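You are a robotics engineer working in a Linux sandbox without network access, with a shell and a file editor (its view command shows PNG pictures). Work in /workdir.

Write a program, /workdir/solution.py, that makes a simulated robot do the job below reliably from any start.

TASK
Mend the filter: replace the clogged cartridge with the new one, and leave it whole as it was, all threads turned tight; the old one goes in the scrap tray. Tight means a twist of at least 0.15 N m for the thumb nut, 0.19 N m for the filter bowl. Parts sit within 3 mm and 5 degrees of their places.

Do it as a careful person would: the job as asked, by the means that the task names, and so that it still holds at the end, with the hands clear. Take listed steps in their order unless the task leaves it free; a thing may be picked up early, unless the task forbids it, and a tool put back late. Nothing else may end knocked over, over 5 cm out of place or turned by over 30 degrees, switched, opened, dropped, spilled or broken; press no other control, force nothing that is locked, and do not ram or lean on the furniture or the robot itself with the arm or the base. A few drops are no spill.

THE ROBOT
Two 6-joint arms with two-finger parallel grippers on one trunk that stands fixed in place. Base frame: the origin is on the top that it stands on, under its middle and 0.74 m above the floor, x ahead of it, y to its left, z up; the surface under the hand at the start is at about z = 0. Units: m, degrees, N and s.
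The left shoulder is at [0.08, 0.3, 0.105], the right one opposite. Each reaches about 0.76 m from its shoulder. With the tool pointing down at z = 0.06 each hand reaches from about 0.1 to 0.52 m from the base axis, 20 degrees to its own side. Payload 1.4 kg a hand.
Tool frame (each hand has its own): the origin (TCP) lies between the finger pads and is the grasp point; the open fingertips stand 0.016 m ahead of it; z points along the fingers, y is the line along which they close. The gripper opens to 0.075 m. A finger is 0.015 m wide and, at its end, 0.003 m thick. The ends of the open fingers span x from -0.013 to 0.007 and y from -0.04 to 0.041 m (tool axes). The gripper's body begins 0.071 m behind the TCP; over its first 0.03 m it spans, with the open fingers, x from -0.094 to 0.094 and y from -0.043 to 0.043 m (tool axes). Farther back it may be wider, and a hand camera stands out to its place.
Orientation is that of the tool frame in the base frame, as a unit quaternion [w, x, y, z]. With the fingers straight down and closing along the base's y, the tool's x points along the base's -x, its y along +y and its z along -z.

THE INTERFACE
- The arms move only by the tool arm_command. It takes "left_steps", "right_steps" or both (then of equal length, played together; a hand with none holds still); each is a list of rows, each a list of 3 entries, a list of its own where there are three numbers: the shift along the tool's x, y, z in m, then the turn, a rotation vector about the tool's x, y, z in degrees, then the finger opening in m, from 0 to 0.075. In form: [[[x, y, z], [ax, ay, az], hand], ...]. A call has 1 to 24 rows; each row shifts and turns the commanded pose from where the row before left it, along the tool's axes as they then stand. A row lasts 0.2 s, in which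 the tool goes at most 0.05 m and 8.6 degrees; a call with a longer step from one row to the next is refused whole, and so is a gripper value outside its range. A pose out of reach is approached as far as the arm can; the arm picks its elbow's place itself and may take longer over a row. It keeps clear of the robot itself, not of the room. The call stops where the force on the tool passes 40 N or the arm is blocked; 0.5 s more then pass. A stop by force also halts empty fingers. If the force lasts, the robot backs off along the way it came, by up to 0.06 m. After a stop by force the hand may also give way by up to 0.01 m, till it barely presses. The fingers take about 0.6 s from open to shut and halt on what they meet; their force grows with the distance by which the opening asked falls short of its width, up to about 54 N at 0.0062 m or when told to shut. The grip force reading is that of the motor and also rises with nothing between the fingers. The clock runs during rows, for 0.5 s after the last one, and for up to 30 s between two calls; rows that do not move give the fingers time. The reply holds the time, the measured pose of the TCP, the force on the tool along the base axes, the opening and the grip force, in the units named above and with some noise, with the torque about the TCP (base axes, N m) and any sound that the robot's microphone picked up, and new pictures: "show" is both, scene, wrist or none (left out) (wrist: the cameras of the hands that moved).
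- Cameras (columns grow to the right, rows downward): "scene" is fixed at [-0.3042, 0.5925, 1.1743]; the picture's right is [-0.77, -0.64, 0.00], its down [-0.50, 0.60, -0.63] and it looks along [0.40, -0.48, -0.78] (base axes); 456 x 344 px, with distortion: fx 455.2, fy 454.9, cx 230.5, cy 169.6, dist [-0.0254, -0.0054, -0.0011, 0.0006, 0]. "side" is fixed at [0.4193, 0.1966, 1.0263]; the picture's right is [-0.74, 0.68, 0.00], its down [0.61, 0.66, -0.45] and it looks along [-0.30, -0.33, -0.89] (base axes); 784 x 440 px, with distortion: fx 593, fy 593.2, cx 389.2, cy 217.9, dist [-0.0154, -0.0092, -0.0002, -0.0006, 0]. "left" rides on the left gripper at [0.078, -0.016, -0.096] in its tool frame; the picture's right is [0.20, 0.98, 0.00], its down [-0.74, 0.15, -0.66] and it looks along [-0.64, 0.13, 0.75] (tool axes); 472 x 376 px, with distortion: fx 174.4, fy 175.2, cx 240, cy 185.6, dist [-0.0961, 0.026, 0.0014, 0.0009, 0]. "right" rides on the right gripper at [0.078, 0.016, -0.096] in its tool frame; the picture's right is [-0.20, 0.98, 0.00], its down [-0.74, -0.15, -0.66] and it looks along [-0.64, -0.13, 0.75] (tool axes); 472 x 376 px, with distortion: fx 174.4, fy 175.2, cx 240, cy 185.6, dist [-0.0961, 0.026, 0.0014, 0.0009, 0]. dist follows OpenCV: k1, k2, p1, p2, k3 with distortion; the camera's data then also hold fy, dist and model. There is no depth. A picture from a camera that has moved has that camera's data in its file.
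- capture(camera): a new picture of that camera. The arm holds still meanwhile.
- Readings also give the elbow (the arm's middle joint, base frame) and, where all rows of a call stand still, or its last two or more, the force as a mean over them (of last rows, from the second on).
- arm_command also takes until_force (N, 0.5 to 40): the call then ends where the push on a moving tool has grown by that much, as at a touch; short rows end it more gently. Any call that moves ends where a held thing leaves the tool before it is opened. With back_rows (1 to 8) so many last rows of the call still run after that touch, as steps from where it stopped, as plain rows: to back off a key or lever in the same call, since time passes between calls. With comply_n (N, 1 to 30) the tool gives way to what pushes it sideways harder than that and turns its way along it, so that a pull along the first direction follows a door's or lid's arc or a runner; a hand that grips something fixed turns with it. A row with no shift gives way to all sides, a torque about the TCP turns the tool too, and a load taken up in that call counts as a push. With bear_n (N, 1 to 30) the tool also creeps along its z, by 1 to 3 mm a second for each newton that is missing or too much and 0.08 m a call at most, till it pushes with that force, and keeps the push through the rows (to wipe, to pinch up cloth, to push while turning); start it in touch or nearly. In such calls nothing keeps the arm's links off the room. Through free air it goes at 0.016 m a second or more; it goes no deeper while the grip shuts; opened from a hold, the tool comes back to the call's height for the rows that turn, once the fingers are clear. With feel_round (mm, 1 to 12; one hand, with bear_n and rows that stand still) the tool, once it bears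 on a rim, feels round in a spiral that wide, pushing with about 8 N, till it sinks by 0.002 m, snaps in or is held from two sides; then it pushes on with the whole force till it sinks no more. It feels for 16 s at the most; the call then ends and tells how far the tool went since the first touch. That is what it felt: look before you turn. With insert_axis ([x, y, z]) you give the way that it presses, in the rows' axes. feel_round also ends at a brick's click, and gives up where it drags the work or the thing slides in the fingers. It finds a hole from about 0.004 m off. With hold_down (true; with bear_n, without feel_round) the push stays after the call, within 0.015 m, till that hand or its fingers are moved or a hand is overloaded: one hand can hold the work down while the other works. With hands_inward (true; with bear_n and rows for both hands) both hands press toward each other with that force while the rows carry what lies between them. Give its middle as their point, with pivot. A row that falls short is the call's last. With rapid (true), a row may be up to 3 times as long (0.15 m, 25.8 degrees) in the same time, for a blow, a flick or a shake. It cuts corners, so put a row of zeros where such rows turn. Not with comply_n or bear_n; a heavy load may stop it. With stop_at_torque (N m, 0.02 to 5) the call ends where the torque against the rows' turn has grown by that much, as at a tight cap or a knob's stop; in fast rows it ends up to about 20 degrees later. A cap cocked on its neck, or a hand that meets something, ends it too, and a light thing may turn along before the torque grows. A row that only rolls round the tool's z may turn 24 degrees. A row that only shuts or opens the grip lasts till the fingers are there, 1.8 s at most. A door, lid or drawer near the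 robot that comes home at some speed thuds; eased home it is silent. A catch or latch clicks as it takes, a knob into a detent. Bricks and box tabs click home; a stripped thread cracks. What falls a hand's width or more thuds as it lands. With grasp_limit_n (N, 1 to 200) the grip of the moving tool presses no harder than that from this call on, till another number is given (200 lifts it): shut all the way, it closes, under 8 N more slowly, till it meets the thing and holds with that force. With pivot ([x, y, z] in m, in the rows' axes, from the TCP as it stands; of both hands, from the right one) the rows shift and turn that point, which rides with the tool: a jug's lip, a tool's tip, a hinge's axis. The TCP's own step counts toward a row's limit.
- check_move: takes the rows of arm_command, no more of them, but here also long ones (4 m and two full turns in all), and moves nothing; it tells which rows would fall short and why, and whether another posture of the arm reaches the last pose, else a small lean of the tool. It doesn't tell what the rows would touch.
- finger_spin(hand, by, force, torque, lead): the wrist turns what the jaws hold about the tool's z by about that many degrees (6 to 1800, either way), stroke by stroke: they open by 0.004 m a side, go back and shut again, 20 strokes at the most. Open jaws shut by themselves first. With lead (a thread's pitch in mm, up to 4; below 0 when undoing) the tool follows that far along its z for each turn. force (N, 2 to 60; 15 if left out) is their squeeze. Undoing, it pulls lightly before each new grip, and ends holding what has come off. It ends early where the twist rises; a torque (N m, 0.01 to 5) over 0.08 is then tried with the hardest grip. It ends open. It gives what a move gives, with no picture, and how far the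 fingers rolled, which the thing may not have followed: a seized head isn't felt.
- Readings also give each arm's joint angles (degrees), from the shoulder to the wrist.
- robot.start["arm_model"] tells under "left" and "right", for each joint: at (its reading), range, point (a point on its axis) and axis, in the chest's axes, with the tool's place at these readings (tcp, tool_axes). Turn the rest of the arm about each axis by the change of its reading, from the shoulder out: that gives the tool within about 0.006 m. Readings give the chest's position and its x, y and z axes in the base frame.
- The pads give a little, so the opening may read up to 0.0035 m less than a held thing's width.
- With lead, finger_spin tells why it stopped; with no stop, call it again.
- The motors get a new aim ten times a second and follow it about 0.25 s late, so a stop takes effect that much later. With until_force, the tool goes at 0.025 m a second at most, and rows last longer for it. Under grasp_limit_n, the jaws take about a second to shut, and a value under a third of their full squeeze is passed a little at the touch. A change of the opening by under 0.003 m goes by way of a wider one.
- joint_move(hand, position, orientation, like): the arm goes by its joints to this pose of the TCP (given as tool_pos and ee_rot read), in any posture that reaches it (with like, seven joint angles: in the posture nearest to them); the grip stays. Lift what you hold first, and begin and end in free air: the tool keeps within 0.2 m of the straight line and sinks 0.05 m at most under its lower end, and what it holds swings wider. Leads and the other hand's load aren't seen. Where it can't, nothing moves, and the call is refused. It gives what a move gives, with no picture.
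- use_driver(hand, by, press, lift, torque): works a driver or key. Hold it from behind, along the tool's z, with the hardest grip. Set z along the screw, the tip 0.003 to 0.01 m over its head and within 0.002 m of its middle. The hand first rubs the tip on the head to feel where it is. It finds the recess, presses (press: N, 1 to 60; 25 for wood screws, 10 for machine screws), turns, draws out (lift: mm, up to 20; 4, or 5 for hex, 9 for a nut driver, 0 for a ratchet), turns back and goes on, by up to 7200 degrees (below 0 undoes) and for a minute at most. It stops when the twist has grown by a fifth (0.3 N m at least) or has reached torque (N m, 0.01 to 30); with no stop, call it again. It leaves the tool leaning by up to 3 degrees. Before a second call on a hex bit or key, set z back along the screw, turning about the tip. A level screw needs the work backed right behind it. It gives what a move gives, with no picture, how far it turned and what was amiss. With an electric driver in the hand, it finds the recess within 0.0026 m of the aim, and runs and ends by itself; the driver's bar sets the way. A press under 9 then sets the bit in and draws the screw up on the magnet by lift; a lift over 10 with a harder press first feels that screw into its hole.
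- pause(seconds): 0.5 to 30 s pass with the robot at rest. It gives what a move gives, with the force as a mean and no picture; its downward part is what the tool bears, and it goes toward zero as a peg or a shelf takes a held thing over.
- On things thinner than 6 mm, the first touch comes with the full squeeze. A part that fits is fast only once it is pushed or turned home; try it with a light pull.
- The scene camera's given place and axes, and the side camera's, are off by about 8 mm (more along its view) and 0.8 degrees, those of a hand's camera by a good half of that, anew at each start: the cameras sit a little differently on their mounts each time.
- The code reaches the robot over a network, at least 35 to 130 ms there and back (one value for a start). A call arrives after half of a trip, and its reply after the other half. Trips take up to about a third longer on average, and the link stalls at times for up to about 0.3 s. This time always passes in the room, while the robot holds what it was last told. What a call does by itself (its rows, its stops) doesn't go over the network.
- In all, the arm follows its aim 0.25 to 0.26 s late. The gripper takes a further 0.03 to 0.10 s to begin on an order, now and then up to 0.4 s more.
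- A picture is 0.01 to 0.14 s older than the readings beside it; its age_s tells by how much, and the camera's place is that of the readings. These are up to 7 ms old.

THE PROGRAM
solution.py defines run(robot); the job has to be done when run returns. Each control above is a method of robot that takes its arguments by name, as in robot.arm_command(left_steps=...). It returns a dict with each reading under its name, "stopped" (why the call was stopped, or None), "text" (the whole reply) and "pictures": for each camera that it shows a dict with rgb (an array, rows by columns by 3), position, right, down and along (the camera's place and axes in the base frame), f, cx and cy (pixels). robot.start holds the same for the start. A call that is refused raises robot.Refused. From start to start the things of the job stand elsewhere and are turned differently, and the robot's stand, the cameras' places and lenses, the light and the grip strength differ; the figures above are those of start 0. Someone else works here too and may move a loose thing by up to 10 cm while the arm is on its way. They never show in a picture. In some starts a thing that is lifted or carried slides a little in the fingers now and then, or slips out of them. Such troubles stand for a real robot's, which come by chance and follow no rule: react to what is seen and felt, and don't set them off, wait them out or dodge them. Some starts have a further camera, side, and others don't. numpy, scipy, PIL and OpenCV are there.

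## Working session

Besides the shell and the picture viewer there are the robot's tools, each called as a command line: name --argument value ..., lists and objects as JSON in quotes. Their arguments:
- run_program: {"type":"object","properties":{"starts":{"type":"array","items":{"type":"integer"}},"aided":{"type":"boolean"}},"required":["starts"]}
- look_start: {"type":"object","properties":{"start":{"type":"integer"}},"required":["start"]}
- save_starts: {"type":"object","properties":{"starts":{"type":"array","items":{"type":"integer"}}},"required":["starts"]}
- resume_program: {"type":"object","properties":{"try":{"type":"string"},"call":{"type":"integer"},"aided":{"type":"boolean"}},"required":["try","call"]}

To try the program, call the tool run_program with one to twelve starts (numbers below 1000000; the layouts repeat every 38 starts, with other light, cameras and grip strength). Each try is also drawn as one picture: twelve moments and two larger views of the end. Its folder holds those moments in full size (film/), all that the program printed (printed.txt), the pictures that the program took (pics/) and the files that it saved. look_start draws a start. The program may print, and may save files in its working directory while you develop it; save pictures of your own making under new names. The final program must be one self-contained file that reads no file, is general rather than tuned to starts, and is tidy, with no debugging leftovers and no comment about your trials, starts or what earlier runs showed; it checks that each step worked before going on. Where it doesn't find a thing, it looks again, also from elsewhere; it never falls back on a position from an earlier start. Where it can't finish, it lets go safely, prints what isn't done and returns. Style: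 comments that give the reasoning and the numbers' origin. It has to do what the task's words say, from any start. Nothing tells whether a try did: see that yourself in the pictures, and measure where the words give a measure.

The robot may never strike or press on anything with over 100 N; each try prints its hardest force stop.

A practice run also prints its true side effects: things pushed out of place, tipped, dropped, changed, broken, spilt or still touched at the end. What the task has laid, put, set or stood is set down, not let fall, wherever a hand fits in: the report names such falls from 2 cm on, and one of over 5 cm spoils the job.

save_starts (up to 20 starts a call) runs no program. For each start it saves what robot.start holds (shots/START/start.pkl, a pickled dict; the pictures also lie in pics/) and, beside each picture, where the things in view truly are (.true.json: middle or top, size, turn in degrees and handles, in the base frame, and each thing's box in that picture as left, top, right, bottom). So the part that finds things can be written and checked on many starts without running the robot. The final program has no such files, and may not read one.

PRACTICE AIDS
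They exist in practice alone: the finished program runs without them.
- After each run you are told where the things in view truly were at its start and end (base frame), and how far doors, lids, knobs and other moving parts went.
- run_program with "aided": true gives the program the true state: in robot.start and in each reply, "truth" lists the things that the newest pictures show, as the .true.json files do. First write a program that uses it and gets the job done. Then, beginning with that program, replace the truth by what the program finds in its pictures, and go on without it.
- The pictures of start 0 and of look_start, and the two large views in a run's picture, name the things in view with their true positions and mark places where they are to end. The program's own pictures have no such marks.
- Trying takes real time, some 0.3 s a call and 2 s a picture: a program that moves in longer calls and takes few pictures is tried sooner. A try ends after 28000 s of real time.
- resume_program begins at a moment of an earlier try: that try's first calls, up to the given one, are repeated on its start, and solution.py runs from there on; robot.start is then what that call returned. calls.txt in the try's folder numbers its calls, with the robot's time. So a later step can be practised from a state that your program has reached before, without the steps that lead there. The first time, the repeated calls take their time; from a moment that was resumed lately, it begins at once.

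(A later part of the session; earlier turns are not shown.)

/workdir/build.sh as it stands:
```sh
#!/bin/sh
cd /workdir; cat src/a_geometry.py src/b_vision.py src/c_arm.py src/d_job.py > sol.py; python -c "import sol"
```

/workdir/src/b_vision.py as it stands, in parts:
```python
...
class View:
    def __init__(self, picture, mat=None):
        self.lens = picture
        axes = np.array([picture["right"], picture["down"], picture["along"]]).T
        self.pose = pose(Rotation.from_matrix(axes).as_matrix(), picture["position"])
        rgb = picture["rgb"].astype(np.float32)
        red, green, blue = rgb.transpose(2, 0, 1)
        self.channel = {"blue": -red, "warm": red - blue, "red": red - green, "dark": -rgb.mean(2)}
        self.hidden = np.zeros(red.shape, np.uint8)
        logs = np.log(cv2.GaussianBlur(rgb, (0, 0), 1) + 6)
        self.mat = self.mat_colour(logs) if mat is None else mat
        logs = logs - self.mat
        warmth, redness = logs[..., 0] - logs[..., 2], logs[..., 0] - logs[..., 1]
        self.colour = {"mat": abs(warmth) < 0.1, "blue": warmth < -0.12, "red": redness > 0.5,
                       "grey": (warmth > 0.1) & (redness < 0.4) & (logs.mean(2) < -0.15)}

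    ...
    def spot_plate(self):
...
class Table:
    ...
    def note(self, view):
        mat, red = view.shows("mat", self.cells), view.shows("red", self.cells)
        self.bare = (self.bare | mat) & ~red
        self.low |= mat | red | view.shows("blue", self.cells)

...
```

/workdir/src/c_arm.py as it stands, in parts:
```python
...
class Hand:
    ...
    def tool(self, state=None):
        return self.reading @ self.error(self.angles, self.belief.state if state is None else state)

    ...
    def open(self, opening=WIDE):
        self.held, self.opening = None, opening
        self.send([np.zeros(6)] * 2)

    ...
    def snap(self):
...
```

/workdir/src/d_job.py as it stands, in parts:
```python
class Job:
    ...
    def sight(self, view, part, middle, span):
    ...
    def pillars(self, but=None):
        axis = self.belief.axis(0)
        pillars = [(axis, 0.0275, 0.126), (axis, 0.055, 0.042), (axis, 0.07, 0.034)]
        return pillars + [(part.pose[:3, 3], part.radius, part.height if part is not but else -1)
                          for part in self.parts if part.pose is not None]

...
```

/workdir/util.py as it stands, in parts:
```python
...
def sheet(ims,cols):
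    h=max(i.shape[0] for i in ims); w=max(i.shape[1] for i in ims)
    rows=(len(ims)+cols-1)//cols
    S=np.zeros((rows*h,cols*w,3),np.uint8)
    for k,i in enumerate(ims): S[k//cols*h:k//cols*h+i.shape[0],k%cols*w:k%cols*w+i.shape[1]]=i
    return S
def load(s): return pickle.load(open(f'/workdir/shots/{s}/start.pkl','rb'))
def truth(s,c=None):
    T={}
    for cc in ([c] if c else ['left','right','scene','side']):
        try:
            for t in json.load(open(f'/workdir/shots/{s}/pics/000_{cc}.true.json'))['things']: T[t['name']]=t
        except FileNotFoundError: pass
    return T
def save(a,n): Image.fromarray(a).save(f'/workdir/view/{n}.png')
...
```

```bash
            say(f"{r['clock']:.1f} {h.side[0]} {stack()} n{len(rows)} p",p*1000,'sp%.0f'%h.spin(),'lag',(h.reading-h.aim)[:3,3]*1000,np.degrees(e[3:]),'q4 %.0f'%h.angles[3],'F',np.array(r[h.side+'_contact_force']),'tz %.2f'%h.torque,'op %.1f'%(h.gap*1000),r[h.side+'_grip_force'],r['stopped'] or '',[l for l in r['text'].split('\n') if not l.startswith(('left','right','chest','clock','truth','stopped'))] or '')
            for t in r.get('truth') or []: truth[t['name']]=t
    sol.Hand.send=send
    fit0=sol.View.fit;fits=[]
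    def fit(v,*a,**k):
        f=fit0(v,*a,**k);fits.append((stack().split('>')[-1],f));return f
    sol.View.fit=fit
    F0=[t for t in robot.start.get('truth') or [] if t['name']=='filter bowl']
    F0=np.r_[F0[0]['centre'][:2],0] if F0 else None
    look0=sol.Job.look
    def look(j,h):
        fits.clear();g0=h.grip;v=look0(j,h);k=len(looks)
        cv2.imwrite(f'look{k:03d}.png',v.lens['rgb'][...,::-1])
        T=h.reply.get('truth') or []
        looks.append(dict(stack=stack(),side=h.side,clock=h.reply['clock'],lens={a:b for a,b in v.lens.items() if a!='rgb'},pose=v.pose,tool=h.tool(),camera=h.camera,mat=h.mat,gap=h.gap,held=h.held and h.held.name,grip=h.grip,grip0=g0,state=j.belief.state.copy(),truth=T,F0=F0,fixed=v.fixed,point=h.point(),reading=h.reading))
        say('   LOOK',k,'fixed' if v.fixed else 'NOFIX',' '.join('%s:%.2f/%d'%(n[:4],f.quality,f.count) for n,f in fits),'p',(h.point()-j.belief.axis(0))*1000,'held' if h.held else '',np.r_[sol.inv(h.grip)[:3,3]*1000,np.degrees(np.arcsin(sol.inv(h.grip)[0,2]))] if h.held else '')
        if F0 is not None:
            say('      truth',' '.join('%s %s y%.0f t%.1f'%(t['name'].split()[-1] if t['name']!='clogged cartridge' else 'old',np.array(np.array(t['centre'])-F0-[0,0,{'thumb nut':.007,'filter bowl':.042}.get(t['name'],.022)])*1000,t['yaw'],t.get('tilt',0)) for t in T if t['name'] in('thumb nut','filter bowl','cartridge','clogged cartridge')))
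        return v
    sol.Job.look=look
    sight0=sol.Job.sight
    def sight(j,view,part,*a):
        fits.clear();f=sight0(j,view,part,*a)
        say('   SIGHT',part.name,f and (f[1][:3,3]-j.belief.axis(0))*1000,['%.2f'%x.quality for n,x in fits]);return f
    sol.Job.sight=sight
    t0=time.process_time()
    try: (main or sol.Job.work)(job)
    except Exception as e:
        say(traceback.format_exc());print('EXC',repr(e)[:200],'>'.join(f.name for f in traceback.extract_tb(e.__traceback__))[-150:])
    say('state',job.belief.state[:2]*1000,np.degrees(job.belief.state[2:9]),np.degrees(job.belief.state[15:21]))
    print('cpu %.0f clock %.0f looks %d'%(time.process_time()-t0,max(h.reply['clock'] for h in job.hands),len(looks)))
    pickle.dump((looks,np.packbits(job.table.bare),np.packbits(job.table.low)),open('looks.pkl','wb'))
EOF
cat > solution.py <<'EOF'
import os; os.environ['OMP_NUM_THREADS']=os.environ['OPENBLAS_NUM_THREADS']='1'
import sys; sys.path.insert(0,'/workdir')
import sol,rec
def run(robot): rec.wrap(sol,robot)
EOF
python -c "
import pickle;from util import *
st=load(4);print(st['pictures'].keys(), [k for k in st['pictures']['left']])
import sol,numpy as np
class R: start=st
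j=sol.Job(R);h=j.hands[0]
import time;t=time.time();print(h.plan(h.station(-40)),time.time()-t)
"
```

```text
dict_keys(['scene', 'right', 'left', 'side']) ['position', 'right', 'down', 'along', 'f', 'cx', 'cy', 'fy', 'dist', 'model', 'age_s', 'rgb']
(array([[-0.74389158,  0.64271567,  0.18314445,  0.19362193],
       [ 0.62061499,  0.76602723, -0.16744943,  0.19005329],
       [-0.24791601, -0.01090203, -0.96872019,  0.21861623],
       [ 0.        ,  0.        ,  0.        ,  1.        ]]), np.float64(0.39323331547991813)) 0.004677772521972656
```

```bash
cd /workdir && cat > t1.py <<'EOF'
import pickle,time,numpy as np,sol,cv2
from util import *
np.set_printoptions(suppress=True,precision=1,linewidth=250)
ims=[]
for s in (1,2,4,5,6,9,21,27,30,31,36,37):
    st,L=pickle.load(open(f'runs/014_start{s}/log.pkl','rb'));T=truth(s);t0=time.time()
    S={sd:r for sd,tag,_,r in L if tag=='survey'}
    class R:
        start=st
        def arm_command(**k): return S['left' if 'left_steps' in k else 'right']
    j=sol.Job(R);views={h:h.snap() for h in j.hands}
    G=sorted(((v.spot_plate(),h) for h,v in views.items()),key=lambda g:-g[0][0])
    j.belief.state[:3]=G[0][0][1:];ok=[h.fix(views[h],30) for g,h in G]
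    for h,v in views.items(): v.pose=h.tool()@h.camera
    V=list(views.values())+[sol.View(r['pictures'][sd]) for sd,tag,_,r in L if tag=='fixed']
    for v in V: j.table.note(v)
    F=np.array(T['filter bowl']['centre'][:2])
    print(s,['%.2f'%g[0][0] for g in G],ok,'F',(j.belief.state[:2]-F)*1000,np.degrees(j.belief.state[2]).round(),'tray',[(round(d*1000),((p[:2]-T['scrap tray']['centre'][:2])*1000).round().tolist()) for d,p in map(j.table.tray_in,V)])
    o=[j.sight(v,j.new,np.array([.2,0]),.6) for v in V]
    print('    cart',[f and (round(float(f[0]),2),((f[1][:2,3]-T['cartridge']['centre'][:2])*1000).round().tolist()) for f in o],'%.1fs'%(time.time()-t0))
    ims.append(np.uint8(np.dstack([j.table.low*200,j.table.bare*200,j.table.bare*200]))[::-1,::-1])
save(sheet(ims,4),'a')
EOF
OMP_NUM_THREADS=1 python t1.py
```

```text
1 ['0.55', '0.53'] [True, True] F [ 0.1 -1.5] 90.0 tray [(60, [-1.0, 3.0]), (46, [-11.0, 23.0]), (35, [19.0, 38.0]), (32, [-31.0, 13.0])]
    cart [(0.83, [1.0, -1.0]), None, None, (0.76, [-3.0, 6.0])] 1.2s
2 ['0.58', '0.46'] [True, True] F [-1.3  1.6] 91.0 tray [(58, [-4.0, 2.0]), (62, [-4.0, 7.0]), (60, [6.0, 7.0]), (10, [391.0, -473.0])]
    cart [(0.55, [2.0, -3.0]), (-0.13, [626.0, -87.0]), None, (0.48, [-9.0, -1.0])] 1.2s
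4 ['0.57', '0.50'] [True, True] F [-1.7 -0.9] 90.0 tray [(60, [0.0, -2.0]), (62, [0.0, 3.0]), (61, [5.0, 3.0]), (30, [-20.0, 58.0])]
    cart [None, (0.64, [-2.0, -2.0]), (0.68, [5.0, -8.0]), None] 1.5s
5 ['0.59', '0.54'] [True, True] F [-3.3  0.6] 90.0 tray [(58, [-3.0, -5.0]), (62, [2.0, 5.0]), (59, [12.0, -30.0]), (43, [-13.0, -25.0])]
    cart [(0.78, [-3.0, 2.0]), None, (0.75, [11.0, -22.0]), (0.6, [11.0, 4.0])] 1.3s
6 ['0.57', '0.31'] [True, True] F [ 2.3 -1.6] 44.0 tray [(60, [8.0, 0.0]), (21, [-47.0, 20.0]), (58, [28.0, 10.0]), (61, [-2.0, 0.0])]
    cart [(0.76, [-2.0, -0.0]), (0.95, [-2.0, -0.0]), (0.86, [3.0, -1.0]), (0.82, [1.0, 1.0])] 1.3s
9 ['0.59', '0.58'] [True, True] F [1.1 0.9] 90.0 tray [(58, [3.0, 6.0]), (60, [3.0, 6.0]), (60, [-7.0, -19.0]), (58, [8.0, 16.0])]
    cart [None, (0.72, [2.0, 0.0]), None, (0.78, [11.0, 13.0])] 1.5s
21 ['0.57', '0.53'] [True, False] F [15.7  1.4] 87.0 tray [(36, [35.0, 8.0]), (47, [35.0, 33.0]), (30, [-25.0, 28.0]), (38, [10.0, 53.0])]
    cart [None, None, (0.84, [17.0, 1.0]), (0.26, [-147.0, 153.0])] 2.8s
27 ['0.58', '0.55'] [True, True] F [-3.9 -0.4] 90.0 tray [(60, [-3.0, 1.0]), (63, [-3.0, 1.0]), (32, [-38.0, -49.0]), (35, [-13.0, -29.0])]
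    cart [(0.73, [-4.0, -1.0]), (0.55, [-4.0, -1.0]), (0.53, [-4.0, -7.0]), None] 1.4s
30 ['0.59', '0.53'] [True, True] F [-2.5  1.3] 90.0 tray [(58, [-4.0, -10.0]), (62, [1.0, 5.0]), (49, [-4.0, -30.0]), (59, [-14.0, 10.0])]
    cart [(0.66, [-2.0, 0.0]), (0.5, [-3.0, -0.0]), None, (0.71, [-16.0, 7.0])] 1.5s
31 ['0.58', '0.57'] [True, True] F [-3.9  0.8] 91.0 tray [(55, [0.0, -22.0]), (53, [-5.0, 28.0]), (33, [10.0, -52.0]), (50, [15.0, 28.0])]
    cart [(0.52, [-3.0, 2.0]), (0.71, [-3.0, -0.0]), (0.67, [10.0, -7.0]), (0.62, [2.0, -6.0])] 1.3s
36 ['0.64', '0.58'] [True, True] F [2.5 1.4] 90.0 tray [(58, [5.0, 6.0]), (60, [0.0, 1.0]), (36, [10.0, 31.0]), (60, [0.0, 1.0])]
    cart [None, (0.28, [4.0, 2.0]), (0.4, [20.0, -11.0]), (0.45, [4.0, -2.0])] 1.2s
37 ['0.58', '0.33'] [True, True] F [1.5 5.3] 47.0 tray [(60, [-6.0, 10.0]), (32, [-46.0, 20.0]), (40, [-36.0, 15.0]), (62, [4.0, -5.0])]
    cart [(0.86, [7.0, 2.0]), (0.98, [1.0, 1.0]), (0.99, [-2.0, 0.0]), (0.89, [-2.0, -3.0])] 1.2s
```

View /workdir/view/a.png

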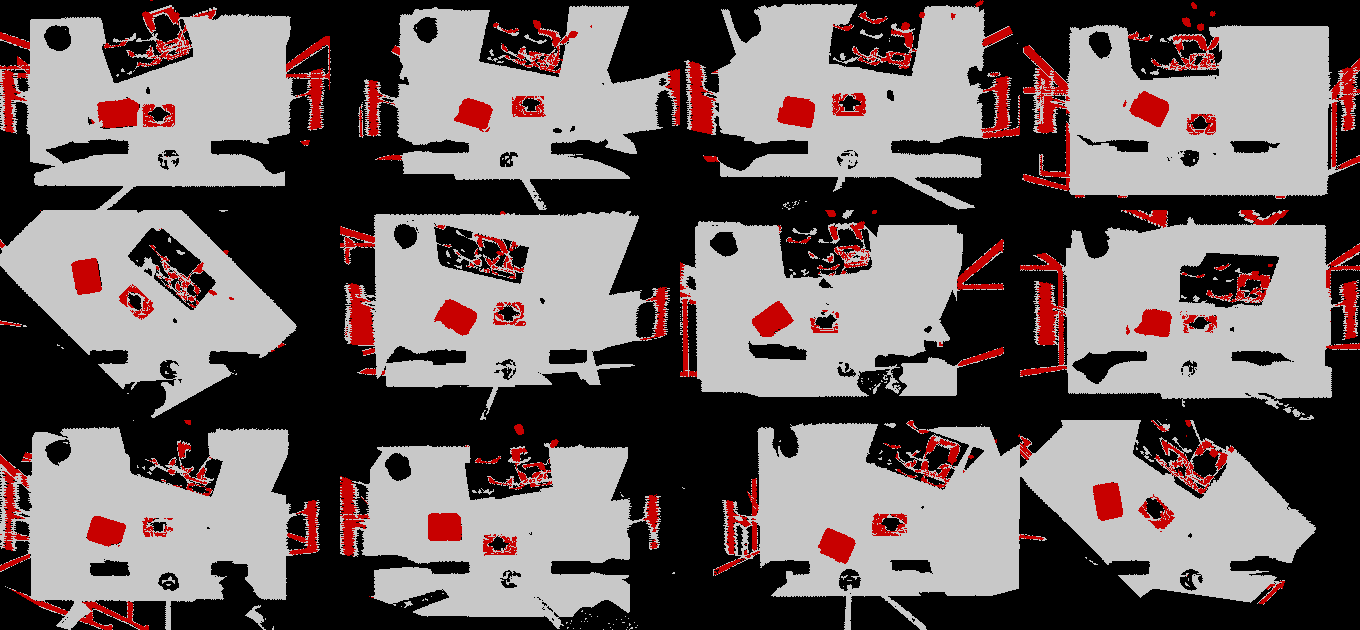

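```bash
cd /workdir && python - <<'EOF'
import re
p='src/b_vision.py';s=open(p).read()
s=s.replace('''        self.colour = {"mat": abs(warmth) < 0.1, "blue": warmth < -0.12, "red": redness > 0.5,
                       "grey": (warmth > 0.1) & (redness < 0.4) & (logs.mean(2) < -0.15)}''','''        light = logs.mean(2)
        self.colour = {"mat": (abs(warmth) < 0.1) & (light > -0.9), "blue": warmth < -0.12, "red": redness > 0.5,
                       "grey": (warmth > 0.1) & (redness < 0.4) & (light < -0.15)}''')
open(p,'w').write(s)
p='src/d_job.py';s=open(p).read()
s=s.replace('''(axis, 0.07, 0.034)]
''','''(axis, 0.07, 0.034), (np.zeros(3), 0.03, 1)]
        pillars += [(hand.chain.base, 0.04, 0.2) for hand in self.hands]
''')
open(p,'w').write(s)
EOF
./build.sh
```

```text
(no output)
```

run_program --starts '[0,4]' --aided true

```text
start 0: the program ran to its end; ended at 419 s after 294 calls; force stops 0; side effects: none; picture: runs/015_start0/film.png
truly, at the start (base frame, m): cartridge middle [0.235, -0.317, 0.022], turned 94.0 degrees; thumb nut middle [0.27, -0.1, 0.103], turned -90.0 degrees; filter bowl middle [0.27, -0.1, 0.084], turned -90.0 degrees; clogged cartridge middle [0.27, -0.1, 0.074], turned -90.0 degrees; scrap top [0.159, 0.061, 0.004], turned -125.0 degrees; leaflet middle [0.499, -0.218, 0.133], turned -90.0 degrees; dust mask middle [0.65, 0.4, 0.032], turned -70.0 degrees; scrap tray middle [0.159, 0.061, 0.018], turned -125.0 degrees
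truly, at the end (base frame, m): cartridge middle [0.271, -0.1, 0.074], turned 85.0 degrees; thumb nut middle [0.263, -0.099, 0.11], turned 109.0 degrees; filter bowl middle [0.122, -0.121, 0.042], turned -13.0 degrees; clogged cartridge middle [0.153, 0.05, 0.026], turned -59.0 degrees; scrap top [0.159, 0.061, 0.004], turned -125.0 degrees; scrap tray middle [0.159, 0.061, 0.018], turned -125.0 degrees; leaflet middle [0.499, -0.218, 0.133], turned -90.0 degrees
EXC Refused('row 1 steps farther than a row can; nothing moved') wrap>work>screw_on>roll>follow>send>send>call>_answer
cpu 10 clock 419 looks 31

start 4: the program ran to its end; ended at 48 s after 38 calls; force stops 0; side effects: none; picture: runs/015_start4/film.png
truly, at the start (base frame, m): cartridge middle [0.3, -0.207, 0.022], turned 0.0 degrees; thumb nut middle [0.27, 0.0, 0.103], turned -90.0 degrees; filter bowl middle [0.27, 0.0, 0.084], turned -90.0 degrees; clogged cartridge middle [0.27, 0.0, 0.074], turned -90.0 degrees; scrap top [0.225, 0.252, 0.004], turned -100.0 degrees; scrap tray middle [0.225, 0.252, 0.018], turned -100.0 degrees; leaflet middle [0.539, -0.114, 0.133], turned -98.0 degrees; dust mask middle [0.65, 0.5, 0.032], turned -70.0 degrees
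truly, at the end (base frame, m): cartridge middle [0.3, -0.207, 0.022], turned 0.0 degrees; thumb nut middle [0.27, 0.0, 0.103], turned -90.0 degrees; filter bowl middle [0.27, 0.0, 0.085], turned 109.0 degrees; clogged cartridge middle [0.27, 0.0, 0.074], turned -90.0 degrees; scrap top [0.225, 0.252, 0.004], turned -100.0 degrees; scrap tray middle [0.225, 0.252, 0.018], turned -100.0 degrees; leaflet middle [0.539, -0.114, 0.133], turned -98.0 degrees
EXC Refused('row 1 steps farther than a row can; nothing moved') wrap>work>remove>unscrew>roll>follow>send>send>call>_answer
cpu 3 clock 47 looks 5
```

```bash
cd /workdir; cut -c1-260 runs/015_start0/trace.txt | sed -n '1,200p' | grep -v "settle" | cut -c1-220 | head -130
```

```text
1.1 l survey>retire>open n2 p [398.3 295.8  99.7] sp1 lag [ 0.  -0.2  0. ] [0. 0. 0.] q4 79 F [ 0.2 -0.4  0.2] tz 0.00 op 74.9 0.1  
2.3 l survey>retire>rise>go n3 p [398.2 296.6 137.6] sp1 lag [-0.1  0.8 -2.4] [ 0.1 -0.1 -0. ] q4 86 F [-0.4 -0.2 -0.4] tz 0.03 op 74.9 0.0  
4.2 l survey>retire>go n6 p [265.2 297.  183.7] sp0 lag [ 1.  -0.4 -0.8] [ 0.1  0.  -0.1] q4 81 F [ 2.4 -0.3  1.9] tz 0.03 op 74.9 0.0  
6.0 l survey>retire>go n6 p [195.  189.1 204.3] sp-0 lag [ 1.5  1.1 -0.3] [-0.  -0.  -0.5] q4 87 F [ 1.7 -1.7  4.6] tz 0.09 op 74.9 0.0  
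7.0 r survey>retire>open n2 p [ 397.4 -296.2  106.9] sp-1 lag [0.  0.2 0. ] [-0.  0.  0.] q4 82 F [-0.1  0.2 -0.6] tz -0.02 op 74.9 0.0  
8.2 r survey>retire>rise>go n3 p [ 398.5 -296.1  136.3] sp-0 lag [ 1.1  0.  -3.6] [-0.3  0.4 -0.1] q4 86 F [-0.6  0.7 -2.1] tz -0.01 op 74.9 0.1  
10.1 r survey>retire>go n6 p [ 264.1 -298.5  182.9] sp0 lag [-0.1 -0.8 -1.6] [ 0.2 -0.1  0. ] q4 81 F [3.2 2.2 4.8] tz -0.08 op 74.9 0.1  
11.9 r survey>retire>go n6 p [ 194.9 -187.1  202.6] sp-0 lag [ 1.4  0.9 -2. ] [0.1 0.1 0.3] q4 86 F [ 0.7 -2.5 -1.9] tz 0.01 op 74.9 0.2  
12.7 l survey>go n1 p [194.7 188.8 204.2] sp-0 lag [ 1.2  0.8 -0.4] [-0.1 -0.  -0.4] q4 87 F [0.6 0.6 0.6] tz 0.03 op 74.9 0.0  
13.6 l survey>snap n1 p [194.7 188.8 204.2] sp-0 lag [ 1.2  0.8 -0.4] [-0.1 -0.  -0.4] q4 87 F [ 0.6 -0.3  1. ] tz 0.06 op 74.9 0.0  
14.4 r survey>go n1 p [ 195.  -187.1  202.6] sp-0 lag [ 1.5  0.9 -2. ] [0.1 0.1 0.3] q4 86 F [ 0.6 -1.2 -0.5] tz 0.02 op 74.9 0.1  
15.2 r survey>snap n1 p [ 195.  -187.1  202.7] sp-0 lag [ 1.5  0.9 -1.9] [0.1 0.1 0.3] q4 86 F [ 0.4  0.5 -1. ] tz -0.03 op 74.9 0.1  
17.7 l survey>go n7 p [-42.  446.1 203.5] sp-1 lag [ 0.1  0.9 -1.1] [0.3 0.3 0.4] q4 86 F [-1.1  0.5  0. ] tz -0.05 op 74.9 0.0  
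18.6 l survey>look>snap n1 p [-42.  445.8 203.5] sp-1 lag [ 0.1  0.6 -1.1] [0.3 0.3 0.5] q4 86 F [0.8 0.3 0.7] tz -0.03 op 74.9 0.2  
   LOOK 0 NOFIX fix:0.00/0 p [-42.  445.8 203.5]  
      truth cartridge [ -35. -217.    0.] y94 t0.0 nut [ 0.  0. 96.] y-90 t0.0 bowl [ 0.  0. 42.] y-90 t0.0 old [ 0.  0. 52.] y-90 t0.0
20.7 r survey>go n7 p [ -42.2 -245.3  203.7] sp0 lag [-0.2 -0.5 -0.9] [ 0.   0.  -0.2] q4 87 F [-1.1  1.4  0. ] tz 0.04 op 74.9 0.0  
21.5 r survey>look>snap n1 p [ -42.2 -245.1  203.7] sp0 lag [-0.2 -0.3 -0.9] [ 0.   0.  -0.2] q4 87 F [-0.1 -0.2 -0.7] tz 0.03 op 74.9 0.0  
   LOOK 1 fixed fix:0.86/157 p [ -40.8 -243.8  204.1]  
      truth cartridge [ -35. -217.    0.] y94 t0.0 nut [ 0.  0. 96.] y-90 t0.0 bowl [ 0.  0. 42.] y-90 t0.0 old [ 0.  0. 52.] y-90 t0.0
   SIGHT new cartridge [ -30.8 -217.8   -0. ] ['1.00', '0.36', '0.33', '0.20']
   SIGHT new cartridge [ -32.5 -217.    -0. ] ['0.96', '0.15', '0.34', '0.23']
   SIGHT new cartridge None ['0.20', '0.09', '0.16', '0.14']
   SIGHT new cartridge [ -34.3 -218.2   -0. ] ['0.87', '0.38', '0.24', '0.34']
   SIGHT new cartridge [ -21.1 -197.3   -0. ] ['0.67', '0.42', '0.14', '0.30']
   SIGHT new cartridge [ -26.9 -222.     0. ] ['0.78', '0.37', '0.42', '0.30']
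23.7 r remove>unscrew>approach>open n2 p [ -40.8 -243.8  204.2] sp0 lag [-0.2 -0.3 -0.8] [ 0.   0.  -0.2] q4 87 F [-0.6  0.2 -1.4] tz 0.05 op 74.9 0.1  
24.9 r remove>unscrew>approach>travel>go n3 p [ -16.7 -250.1  141.7] sp-0 lag [-0.8  0.3  1.7] [-0.3 -0.5  0.3] q4 82 F [ 2.5 -1.1  2.7] tz -0.01 op 74.9 0.0  
27.4 r remove>unscrew>approach>travel>go n9 p [-62.2 -60.2 138.9] sp-50 lag [ 1.9  0.8 -1.1] [-0.1 -0.2  0.3] q4 82 F [2.8 1.1 0.4] tz 0.02 op 74.9 0.0  
29.4 r remove>unscrew>approach>travel>go n7 p [ -0.   -0.6 139.4] sp-100 lag [-0.  -0.6 -0.7] [ 0.3 -0.1 -0. ] q4 81 F [-3.6 -3.7 -3.3] tz 0.06 op 74.9 0.0  
30.2 r remove>unscrew>approach>look>snap n1 p [  0.   -0.3 139.5] sp-100 lag [-0.  -0.3 -0.6] [ 0.2 -0.1 -0.2] q4 81 F [-0.6 -1.3 -0.6] tz 0.01 op 74.9 0.1  
   LOOK 2 fixed fix:0.85/292 p [ -0.   -0.3 139. ]  
      truth cartridge [ -35. -217.    0.] y94 t0.0 nut [ 0.  0. 96.] y-90 t0.0 bowl [ 0.  0. 42.] y-90 t0.0 old [ 0.  0. 52.] y-90 t0.0
31.1 r remove>unscrew>approach>look>snap n1 p [ -0.   -0.2 139.1] sp-100 lag [-0.  -0.2 -0.5] [ 0.2 -0.1 -0.2] q4 81 F [-0.8 -1.3 -1.7] tz 0.03 op 74.9 0.0  
   LOOK 3 fixed fix:0.85/293 p [  0.   -0.  139.1]  
      truth cartridge [ -35. -217.    0.] y94 t0.0 nut [ 0.  0. 96.] y-90 t0.0 bowl [ 0.  0. 42.] y-90 t0.0 old [ 0.  0. 52.] y-90 t0.0
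32.1 r remove>unscrew>approach>hover>go n1 p [ 0.7 -0.4 95.9] sp-100 lag [ 0.9  0.1 -1.2] [ 0.5 -0.3  0.1] q4 80 F [-0.1 -0.4  0.5] tz 0.00 op 74.9 0.0  
33.7 r remove>unscrew>approach>hover>look>snap n1 p [-0.2  0.4 97.2] sp-100 lag [0.1 0.4 0.2] [0.2 0.1 0.2] q4 80 F [0.9 0.3 1.5] tz -0.01 op 74.9 0.0  
   LOOK 4 fixed fix:0.85/294 p [-0.5  0.7 97.1]  
      truth cartridge [ -35. -217.    0.] y94 t0.0 nut [ 0.  0. 96.] y-90 t0.0 bowl [ 0.  0. 42.] y-90 t0.0 old [ 0.  0. 52.] y-90 t0.0
35.5 r remove>unscrew>regrip>go n5 p [-0.6 -0.6 44.1] sp-100 lag [-0.7 -0.8  2.1] [-0.2  0.1  0.1] q4 68 F [0.5 0.2 0.9] tz -0.06 op 74.9 0.1  
38.1 r remove>unscrew>regrip>shut n2 p [ 0.   0.3 41.4] sp-100 lag [-0.1  0.1 -0.6] [-0.2  0.1 -0.1] q4 67 F [-0.8  0.3  0. ] tz -0.04 op 50.9 31.4  
40.8 r remove>unscrew>roll n10 p [-1.4  0.1 43.8] sp100 lag [-0.8  0.2  0.7] [-0.3 -0.   0.3] q4 68 F [2.3 4.2 3.4] tz -0.14 op 50.9 31.4  
42.0 r remove>unscrew>comes_off n3 p [-2.  -1.1 44. ] sp100 lag [ -1.   -0.8 -11.2] [-0.8 -0.1  0.4] q4 69 F [-2.9 -4.3 -9.2] tz 0.00 op 50.9 31.1  
42.8 r remove>unscrew>comes_off n1 p [-1.2  0.3 43.2] sp99 lag [-0.4  0.3  0.1] [-0.4 -0.1  0.4] q4 68 F [1.1 1.3 3.7] tz -0.04 op 50.9 31.5  
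44.0 r remove>unscrew>open n2 p [-1.1  0.2 43.2] sp100 lag [-0.3  0.2  0.1] [-0.4 -0.1  0.3] q4 69 F [0.9 1.1 1.6] tz -0.02 op 69.9 0.0  
46.5 r remove>unscrew>roll n9 p [-0.   1.4 39.9] sp-100 lag [ 0.1  1.2 -2.1] [ 0.   0.3 -0.2] q4 67 F [4.9 4.3 2.9] tz 0.06 op 69.9 0.1  
47.3 r remove>unscrew>regrip>go n1 p [-0.3  0.9 39.8] sp-100 lag [-0.2  1.  -3.3] [ 0.1  0.1 -0.3] q4 67 F [-0.8 -0.3 -1. ] tz 0.04 op 69.9 0.0  
49.9 r remove>unscrew>regrip>shut n2 p [-0.2  0.5 43.5] sp-100 lag [-0.1  0.5  0.4] [0.1 0.1 0.1] q4 68 F [-0.7 -0.2 -0.5] tz 0.01 op 51.3 31.5  
52.6 r remove>unscrew>roll n10 p [-1.4 -0.5 45.6] sp100 lag [-0.4 -0.5  1.3] [-0.5 -0.3  0.2] q4 69 F [3.1 4.2 2.3] tz -0.12 op 50.9 30.6  
53.8 r remove>unscrew>comes_off n3 p [-1.6 -1.8 46.1] sp100 lag [ -0.5  -1.7 -10.2] [-0.8 -0.3  0.2] q4 70 F [-0.7 -1.8 -8.2] tz -0.03 op 50.9 30.7  
54.6 r remove>unscrew>comes_off n1 p [-1.2 -0.6 45.4] sp100 lag [-0.2 -0.6  1.2] [-0.5 -0.3  0.2] q4 69 F [3.  3.4 3.4] tz -0.03 op 50.9 31.4  
55.8 r remove>unscrew>open n2 p [-1.3 -0.7 45.4] sp100 lag [-0.3 -0.7  1.2] [-0.5 -0.3  0.2] q4 69 F [1.8 2.7 0.3] tz -0.02 op 69.9 0.0  
58.2 r remove>unscrew>roll n9 p [-0.4 -0.3 45.3] sp-100 lag [-0.3 -0.1  2.2] [ 0.1 -0.1 -0.3] q4 68 F [2.7 1.9 1. ] tz 0.07 op 69.9 0.0  
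59.1 r remove>unscrew>regrip>go n1 p [-0.4 -0.3 45.7] sp-100 lag [-0.4 -0.3  1.5] [ 0.  -0.  -0.2] q4 68 F [ 0.8  1.2 -2.6] tz 0.05 op 69.9 0.0  
61.5 r remove>unscrew>regrip>shut n2 p [ 0.3 -0.  44.9] sp-100 lag [0.2 0.1 0.7] [-0.  -0.1 -0.1] q4 68 F [-1.6  0.5  0.9] tz -0.01 op 51.3 31.2  
64.2 r remove>unscrew>roll n10 p [-1.  -0.5 47.2] sp99 lag [-0.1 -0.9  1.9] [-0.2 -0.4  0.8] q4 69 F [2.8 4.8 1.3] tz -0.11 op 51.3 31.2  
65.4 r remove>unscrew>comes_off n3 p [-1.8 -1.4 47.4] sp99 lag [ -0.7  -1.5 -10. ] [-0.6 -0.4  0.6] q4 70 F [-1.4 -3.4 -9.5] tz -0.04 op 51.3 30.6  
66.2 r remove>unscrew>comes_off n1 p [-1.1  0.3 46.8] sp99 lag [-0.4 -0.3  1.5] [ 0.1 -0.4  0.5] q4 69 F [2.9 2.9 2.2] tz -0.09 op 51.3 31.0  
67.4 r remove>unscrew>open n2 p [-1.3 -0.9 46. ] sp100 lag [-0.6 -1.1  0.7] [-0.2 -0.2  0.4] q4 69 F [0.5 1.6 0.7] tz -0.02 op 70.3 0.0  
69.8 r remove>unscrew>roll n9 p [ 0.5 -0.6 45.1] sp-100 lag [ 0.6 -0.6  0.9] [ 0.1  0.1 -0.2] q4 68 F [2.7 2.8 2.3] tz 0.05 op 70.3 0.0  
70.7 r remove>unscrew>regrip>go n1 p [ 0.4 -0.7 45.1] sp-100 lag [ 0.5 -0.6 -0.2] [ 0.1 -0.1 -0.1] q4 68 F [ 0.5  1.2 -0.7] tz 0.03 op 70.3 0.0  
72.7 r remove>unscrew>regrip>shut n2 p [ 0.5 -0.6 45.2] sp-100 lag [ 0.6 -0.5 -0.1] [ 0.1 -0.1  0.1] q4 68 F [-0.4  0.3  0.3] tz -0.04 op 51.7 30.9  
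75.3 r remove>unscrew>roll n10 p [-2.1  1.1 47.1] sp99 lag [-1.3  0.7  0.7] [-0.1 -0.4  0.3] q4 69 F [2.7 4.4 3. ] tz -0.13 op 51.7 31.1  
76.5 r remove>unscrew>comes_off n3 p [-2.7 -0.9 47.7] sp99 lag [ -1.5  -1.  -10.8] [-0.6 -0.5  0.4] q4 70 F [ -2.   -3.5 -10. ] tz -0.01 op 51.7 30.6  
77.4 r remove>unscrew>comes_off n1 p [-1.3 -0.  46.8] sp100 lag [-0.4 -0.5  0.4] [-0.2 -0.5  0.3] q4 69 F [0.9 4.7 5.4] tz -0.08 op 51.7 30.6  
78.6 r remove>unscrew>open n2 p [-1.6  0.2 46.9] sp100 lag [-0.7 -0.3  0.5] [-0.2 -0.5  0.3] q4 69 F [0.4 1.5 1.8] tz 0.02 op 69.5 0.0  
81.0 r remove>unscrew>roll n9 p [-0.  -0.5 46. ] sp-100 lag [ 0.1 -0.3  0.7] [ 0.2 -0.1 -0.3] q4 68 F [5.1 3.8 1.8] tz 0.07 op 69.5 0.0  
81.8 r remove>unscrew>regrip>go n1 p [-0.2 -0.4 46.1] sp-100 lag [-0.  -0.3 -0.4] [ 0.2  0.  -0.2] q4 68 F [3.8 1.5 0. ] tz 0.05 op 69.5 0.1  
83.5 r remove>unscrew>regrip>shut n2 p [ 0.8 -0.9 46.4] sp-100 lag [ 0.8 -0.9 -0.1] [ 0.  -0.   0.2] q4 68 F [-0.5  0.4 -0.8] tz 0.02 op 51.7 31.1  
86.1 r remove>unscrew>roll n10 p [-3.1  1.1 48.6] sp99 lag [-1.7  0.6  0.9] [-0.4 -0.9  0.5] q4 70 F [3.2 3.  1.6] tz -0.11 op 51.7 31.2  
87.3 r remove>unscrew>comes_off n3 p [-3.2 -0.7 48.8] sp99 lag [ -1.6  -1.  -10.9] [-0.8 -1.   0.5] q4 70 F [ -0.8  -2.  -10.1] tz -0.05 op 51.7 30.9  
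88.2 r remove>unscrew>comes_off n1 p [-2.2  0.6 48.3] sp99 lag [-0.8  0.1  0.6] [-0.4 -0.9  0.5] q4 70 F [1.  2.4 3.8] tz -0.04 op 51.7 31.2  
89.6 r remove>unscrew>open n2 p [-1.9  0.4 48.4] sp99 lag [-0.8 -0.1  0.8] [-0.2 -0.7  0.4] q4 70 F [0.3 0.8 0.5] tz -0.02 op 69.5 0.1  
92.0 r remove>unscrew>roll n9 p [ 0.2 -0.8 47.5] sp-99 lag [ 0.2 -0.6  1. ] [ 0.1 -0.2 -0.4] q4 69 F [5.1 2.5 1.2] tz 0.06 op 69.5 0.1  
92.8 r remove>unscrew>regrip>go n1 p [ 0.5 -1.  47.5] sp-100 lag [ 0.6 -0.9 -0.1] [ 0.2 -0.1 -0.1] q4 69 F [ 0.8  0.3 -0.7] tz 0.03 op 69.5 0.1  
94.5 r remove>unscrew>regrip>shut n2 p [ 0.7 -0.9 48.3] sp-100 lag [ 0.6 -0.8  0.7] [-0.  -0.1  0.1] q4 69 F [-1.4 -0.2 -0.1] tz 0.04 op 51.7 30.6  
97.1 r remove>unscrew>roll n10 p [-1.7 -0.5 50. ] sp100 lag [-0.7 -1.2  1.3] [-0.1 -0.7  0.4] q4 70 F [1.5 3.4 1.7] tz -0.05 op 51.7 31.5  
98.3 r remove>unscrew>comes_off n3 p [-1.5  0.  58.6] sp100 lag [-0.3 -0.6 -2.1] [-0.2 -0.7  0.3] q4 72 F [-0.7 -0.5 -1.8] tz 0.01 op 51.7 31.9  
99.6 r remove>unscrew>draw_off>go n3 p [-0.6 -1.2 75.8] sp100 lag [-0.1 -1.3 -2.9] [-0.2 -0.5  0.2] q4 76 F [-0.6 -0.4 -2. ] tz 0.03 op 51.7 32.1  
100.8 r remove>unscrew>draw_off>go n3 p [-0.2 -0.6 97.2] sp100 lag [ 0.1 -1.  -1.4] [ 0.1 -0.4  0.2] q4 80 F [-0.7 -2.7 -1.7] tz 0.02 op 51.7 31.7  
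102.0 r remove>unscrew>draw_off>go n3 p [  0.   -1.8 118.7] sp100 lag [ 0.3 -2.3  0.1] [ 0.2 -0.5  0.3] q4 85 F [-4.5 -4.4 -4.4] tz -0.05 op 51.7 31.7  
103.3 r remove>unscrew>draw_off>go n3 p [ -0.1  -1.4 136.9] sp100 lag [ 0.4 -1.4 -1.7] [-0.3 -0.4  0.3] q4 85 F [ 1.   1.7 -1. ] tz 0.05 op 51.7 31.9  
105.4 r remove>park>travel>go n7 p [-63.3 -61.  140.1] sp50 lag [0.6 0.  0.1] [-0.  -0.2 -0.2] q4 86 F [-1.1  1.   0.3] tz 0.04 op 51.7 31.9  
106.8 r remove>park>travel>go n4 p [-144.4  -10.5  140.3] sp15 lag [ 0.2 -1.3  0.3] [ 0.1  0.2 -0.1] q4 86 F [ 1.3 -0.3 -0.7] tz 0.07 op 51.7 31.8  
107.8 r remove>park>travel>go n2 p [-150.4  -23.   141.4] sp29 lag [-0.8  0.5  1.4] [-0.   0.3  0.3] q4 86 F [2.2 3.2 2.6] tz -0.02 op 51.7 31.6  
108.7 r remove>park>look>snap n1 p [-150.2  -22.8  141.4] sp29 lag [-0.6  0.7  1.4] [-0.   0.3  0.3] q4 86 F [0.5 0.4 0.8] tz -0.01 op 51.7 31.4  
   LOOK 5 fixed fix:0.85/255 feel:0.77/96 feel:0.62/93 feel:0.58/92 feel:0.58/91 feel:0.43/90 p [-150.2  -26.5  144.3] held [ 3.9 -0.6 52.4 -0.6]
      truth cartridge [ -35. -217.    0.] y94 t0.0 nut [ 0.  0. 96.] y-90 t0.0 bowl [-151.  -29.  140.] y-13 t8.0 old [ 0.  0. 52.] y-90 t0.0
111.3 r remove>park>set_down>go n9 p [-148.3  -22.7   17.1] sp30 lag [1.5 0.4 2.1] [0.3 0.  0.2] q4 62 F [0.6 0.7 1.8] tz -0.02 op 51.7 31.5  
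112.1 r remove>park>set_down>look>snap n1 p [-148.3  -22.9   17.2] sp30 lag [1.5 0.2 2.2] [0.3 0.  0.2] q4 62 F [-0.2 -0.4  0.9] tz 0.02 op 51.7 31.4  
   LOOK 6 fixed fix:0.73/386 feel:0.79/97 feel:0.58/93 feel:0.62/92 feel:0.59/91 feel:0.48/89 p [-149.3  -22.5   18.7] held [ 4.1 -0.5 51.6 -0.1]
      truth cartridge [ -35. -217.    0.] y94 t0.0 nut [ 0.  0. 96.] y-90 t0.0 bowl [-148.  -21.   13.] y-12 t1.0 old [ 0.  0. 52.] y-90 t0.0
113.3 r remove>park>set_down>go n2 p [-148.8  -23.2    7.9] sp30 lag [ 1.3 -0.4  1.9] [ 0.2 -0.3 -0. ] q4 59 F [-0.2 -0.2  0.7] tz -0.02 op 51.7 31.8  
115.6 r remove>park>set_down>press>go n4 p [-149.7  -22.7    5. ] sp29 lag [ 0.4 -0.1 12.1] [ 0.4 -0.4 -0. ] q4 58 F [ 1.2  0.6 11. ] tz -0.02 op 51.7 30.7  
116.4 r remove>park>set_down>ease n1 p [-150.1  -23.4    5.5] sp29 lag [ 0.1 -0.7  1.4] [ 0.3 -0.4 -0. ] q4 58 F [1.5 1.6 0.3] tz 0.04 op 51.7 30.9  
117.6 r remove>park>set_down>open n2 p [-149.9  -23.6    4.3] sp29 lag [ 0.4 -0.7  0.2] [ 0.1 -0.1 -0. ] q4 58 F [-0.6 -0.5  0.3] tz 0.02 op 74.5 0.1  
119.2 r remove>park>set_down>go n5 p [-149.8  -24.2   57.3] sp29 lag [ 0.4 -1.  -2.7] [-0.1  0.2  0.3] q4 71 F [-1.3 -3.1 -3.5] tz -0.07 op 74.5 0.1  
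120.3 r remove>unscrew>approach>open n2 p [-150.4  -23.    96.3] sp29 lag [-0.2  0.1 -2.7] [-0.   0.1  0.1] q4 71 F [-0.1 -0.9 -1.7] tz -0.02 op 74.5 0.0  
121.5 r remove>unscrew>approach>travel>rise>go n3 p [-151.7  -19.8  138.3] sp29 lag [-0.2 -0.7 -1.7] [-0.1  0.  -0.1] q4 81 F [ 1.1 -2.3 -2.6] tz 0.04 op 74.5 0.2  
122.5 r remove>unscrew>approach>travel>go n2 p [-148.3   -9.5  139.4] sp15 lag [-0.5 -1.4 -0.6] [-0.   0.1 -0.3] q4 81 F [-0.9 -2.3 -1.3] tz 0.04 op 74.5 0.1  
125.6 r remove>unscrew>approach>travel>go n12 p [-64.9 -60.1 140.6] sp-50 lag [-0.3  0.8  0.6] [ 0.  -0.1 -0.2] q4 82 F [-1.7 -0.9 -1.2] tz 0.09 op 74.5 0.2  
127.6 r remove>unscrew>approach>travel>go n7 p [ -2.4  -1.1 140.1] sp-100 lag [-2.4 -1.1  0.1] [-0.2 -0.2 -0. ] q4 81 F [ 0.4 -2.  -2.1] tz 0.07 op 74.5 0.0  
128.4 r remove>unscrew>approach>look>snap n1 p [ -2.4  -0.9 140. ] sp-100 lag [-2.4 -0.9  0. ] [-0.2 -0.2 -0. ] q4 81 F [-0.5 -0.4 -0.3] tz 0.01 op 74.5 0.1  
   LOOK 7 fixed fix:0.86/295 p [ -1.8  -1.2 139.6]  
      truth cartridge [ -35. -217.    0.] y94 t0.0 nut [ 0.  0. 96.] y-90 t0.0 bowl [-148.  -21.    0.] y-13 t0.0 old [ 0.  0. 52.] y-90 t0.0
129.3 r remove>unscrew>approach>look>snap n1 p [ -1.7  -1.2 139.6] sp-100 lag [-2.3 -0.9  0. ] [-0.2 -0.2 -0. ] q4 81 F [-0.5 -0.1 -0.8] tz 0.05 op 74.5 0.1  
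   LOOK 8 fixed fix:0.85/295 p [ -1.6  -1.1 139.5]  
      truth cartridge [ -35. -217.    0.] y94 t0.0 nut [ 0.  0. 96.] y-90 t0.0 bowl [-148.  -21.    0.] y-13 t0.0 old [ 0.  0. 52.] y-90 t0.0
130.4 r remove>unscrew>approach>hover>go n2 p [ -1.6   0.1 117.2] sp-100 lag [-1.6  0.3  1.2] [ 0.2 -0.4 -0.1] q4 76 F [ 1.8 -0.7  2.9] tz 0.01 op 74.5 0.0  
132.1 r remove>unscrew>approach>hover>look>snap n1 p [  0.1  -0.3 115.1] sp-100 lag [ 0.1 -0.3 -0.9] [-0.1  0.  -0. ] q4 76 F [0.2 0.7 0.6] tz -0.00 op 74.5 0.0  
   LOOK 9 fixed fix:0.84/314 p [ -0.5   0.2 115.2]  
      truth cartridge [ -35. -217.    0.] y94 t0.0 nut [ 0.  0. 96.] y-90 t0.0 bowl [-148.  -21.    0.] y-13 t0.0 old [ 0.  0. 52.] y-90 t0.0
133.2 r remove>unscrew>regrip>go n2 p [ 0.2  0.2 97. ] sp-100 lag [0.2 0.1 1. ] [-0.2  0.1 -0.2] q4 71 F [-1.5 -0.7 -0.9] tz 0.05 op 74.5 0.1  
135.8 r remove>unscrew>regrip>shut n2 p [ 0.   0.  95.8] sp-100 lag [ 0.  -0.1 -0.2] [-0.3  0.1  0. ] q4 71 F [-0.4  0.5 -0.1] tz 0.04 op 25.8 31.0  
138.6 r remove>unscrew>roll n10 p [-2.5  1.  97.2] sp99 lag [-2.   0.6  0.1] [ 0.  -1.1  0.2] q4 72 F [-2.4 -2.6 -0.1] tz -0.09 op 25.8 31.7  
139.8 r remove>unscrew>comes_off n3 p [-3.  -0.2 97.9] sp99 lag [ -2.4  -0.4 -11.3] [-0.5 -1.   0.3] q4 73 F [-2.  -3.2 -6.5] tz 0.01 op 25.8 30.9  
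140.6 r remove>unscrew>comes_off n1 p [-2.   0.8 97.4] sp99 lag [-1.5  0.5  0.2] [-0.2 -1.   0.3] q4 72 F [0.3 1.7 3.4] tz 0.01 op 25.8 31.4  
141.8 r remove>unscrew>open n2 p [-0.8 -0.1 97.6] sp100 lag [-0.4 -0.3  0.5] [-0.2 -0.5  0.3] q4 72 F [1.  1.1 1.2] tz 0.05 op 44.1 0.0  
144.3 r remove>unscrew>roll n9 p [ 1.   0.6 94.1] sp-100 lag [ 1.   0.6 -1.9] [ 0.1  0.1 -0.3] q4 71 F [-2.  -0.4 -1.1] tz 0.05 op 44.1 0.1  
145.1 r remove>unscrew>regrip>go n1 p [ 1.2  0.8 94. ] sp-100 lag [ 1.2  0.8 -2.5] [ 0.  -0.  -0.4] q4 71 F [ 1.5  0.4 -0.5] tz 0.03 op 44.1 0.1  
147.5 r remove>unscrew>regrip>shut n2 p [ 0.3 -0.  97. ] sp-100 lag [ 0.2 -0.1  0.5] [-0.4 -0.1  0.3] q4 71 F [ 1.2  0.5 -0.7] tz 0.00 op 25.5 31.0  
150.3 r remove>unscrew>roll n10 p [-2.3  1.3 98.8] sp99 lag [-2.   0.9  1.2] [ 0.2 -0.9  0.4] q4 72 F [5.4 5.8 4.5] tz -0.10 op 25.5 31.3  
151.5 r remove>unscrew>comes_off n3 p [-3.2 -0.  98.8] sp99 lag [ -2.8  -0.3 -10.9] [-0.3 -1.   0.5] q4 73 F [ -1.1  -1.9 -10.7] tz -0.03 op 25.5 31.1  
152.3 r remove>unscrew>comes_off n1 p [-2.1  1.4 98.6] sp99 lag [-1.7  1.   1. ] [ 0.2 -1.   0.5] q4 72 F [2.7 4.  4.2] tz -0.01 op 25.5 30.7  
153.5 r remove>unscrew>open n2 p [-1.2 -0.9 97.6] sp99 lag [-1.  -1.1 -0. ] [ 0.  -0.3  0.6] q4 72 F [1.2 0.3 1.1] tz 0.01 op 44.5 0.0  
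156.1 r remove>unscrew>roll n9 p [-1.1 -0.  97.1] sp-100 lag [-1.2  0.   0.6] [-0.2 -0.2 -0.2] q4 72 F [6.  4.3 1.7] tz 0.08 op 44.5 0.0  
156.9 r remove>unscrew>regrip>go n1 p [-0.8 -0.9 97.1] sp-100 lag [-0.8 -0.9  0. ] [-0.  -0.1  0.1] q4 72 F [-0.5  0.7 -0.2] tz 0.00 op 44.5 0.1  
158.7 r remove>unscrew>regrip>shut n2 p [ 0.2 -0.3 97.8] sp-100 lag [ 0.1 -0.4  0.7] [-0.2 -0.   0.3] q4 72 F [0.7 0.7 0.4] tz 0.04 op 25.8 31.7  
161.3 r remove>unscrew>roll n10 p [-1.7  0.9 99.3] sp99 lag [-1.3  0.5  1.1] [ 0.  -1.   0.5] q4 73 F [2.9 5.3 3. ] tz -0.06 op 25.8 31.0  
```

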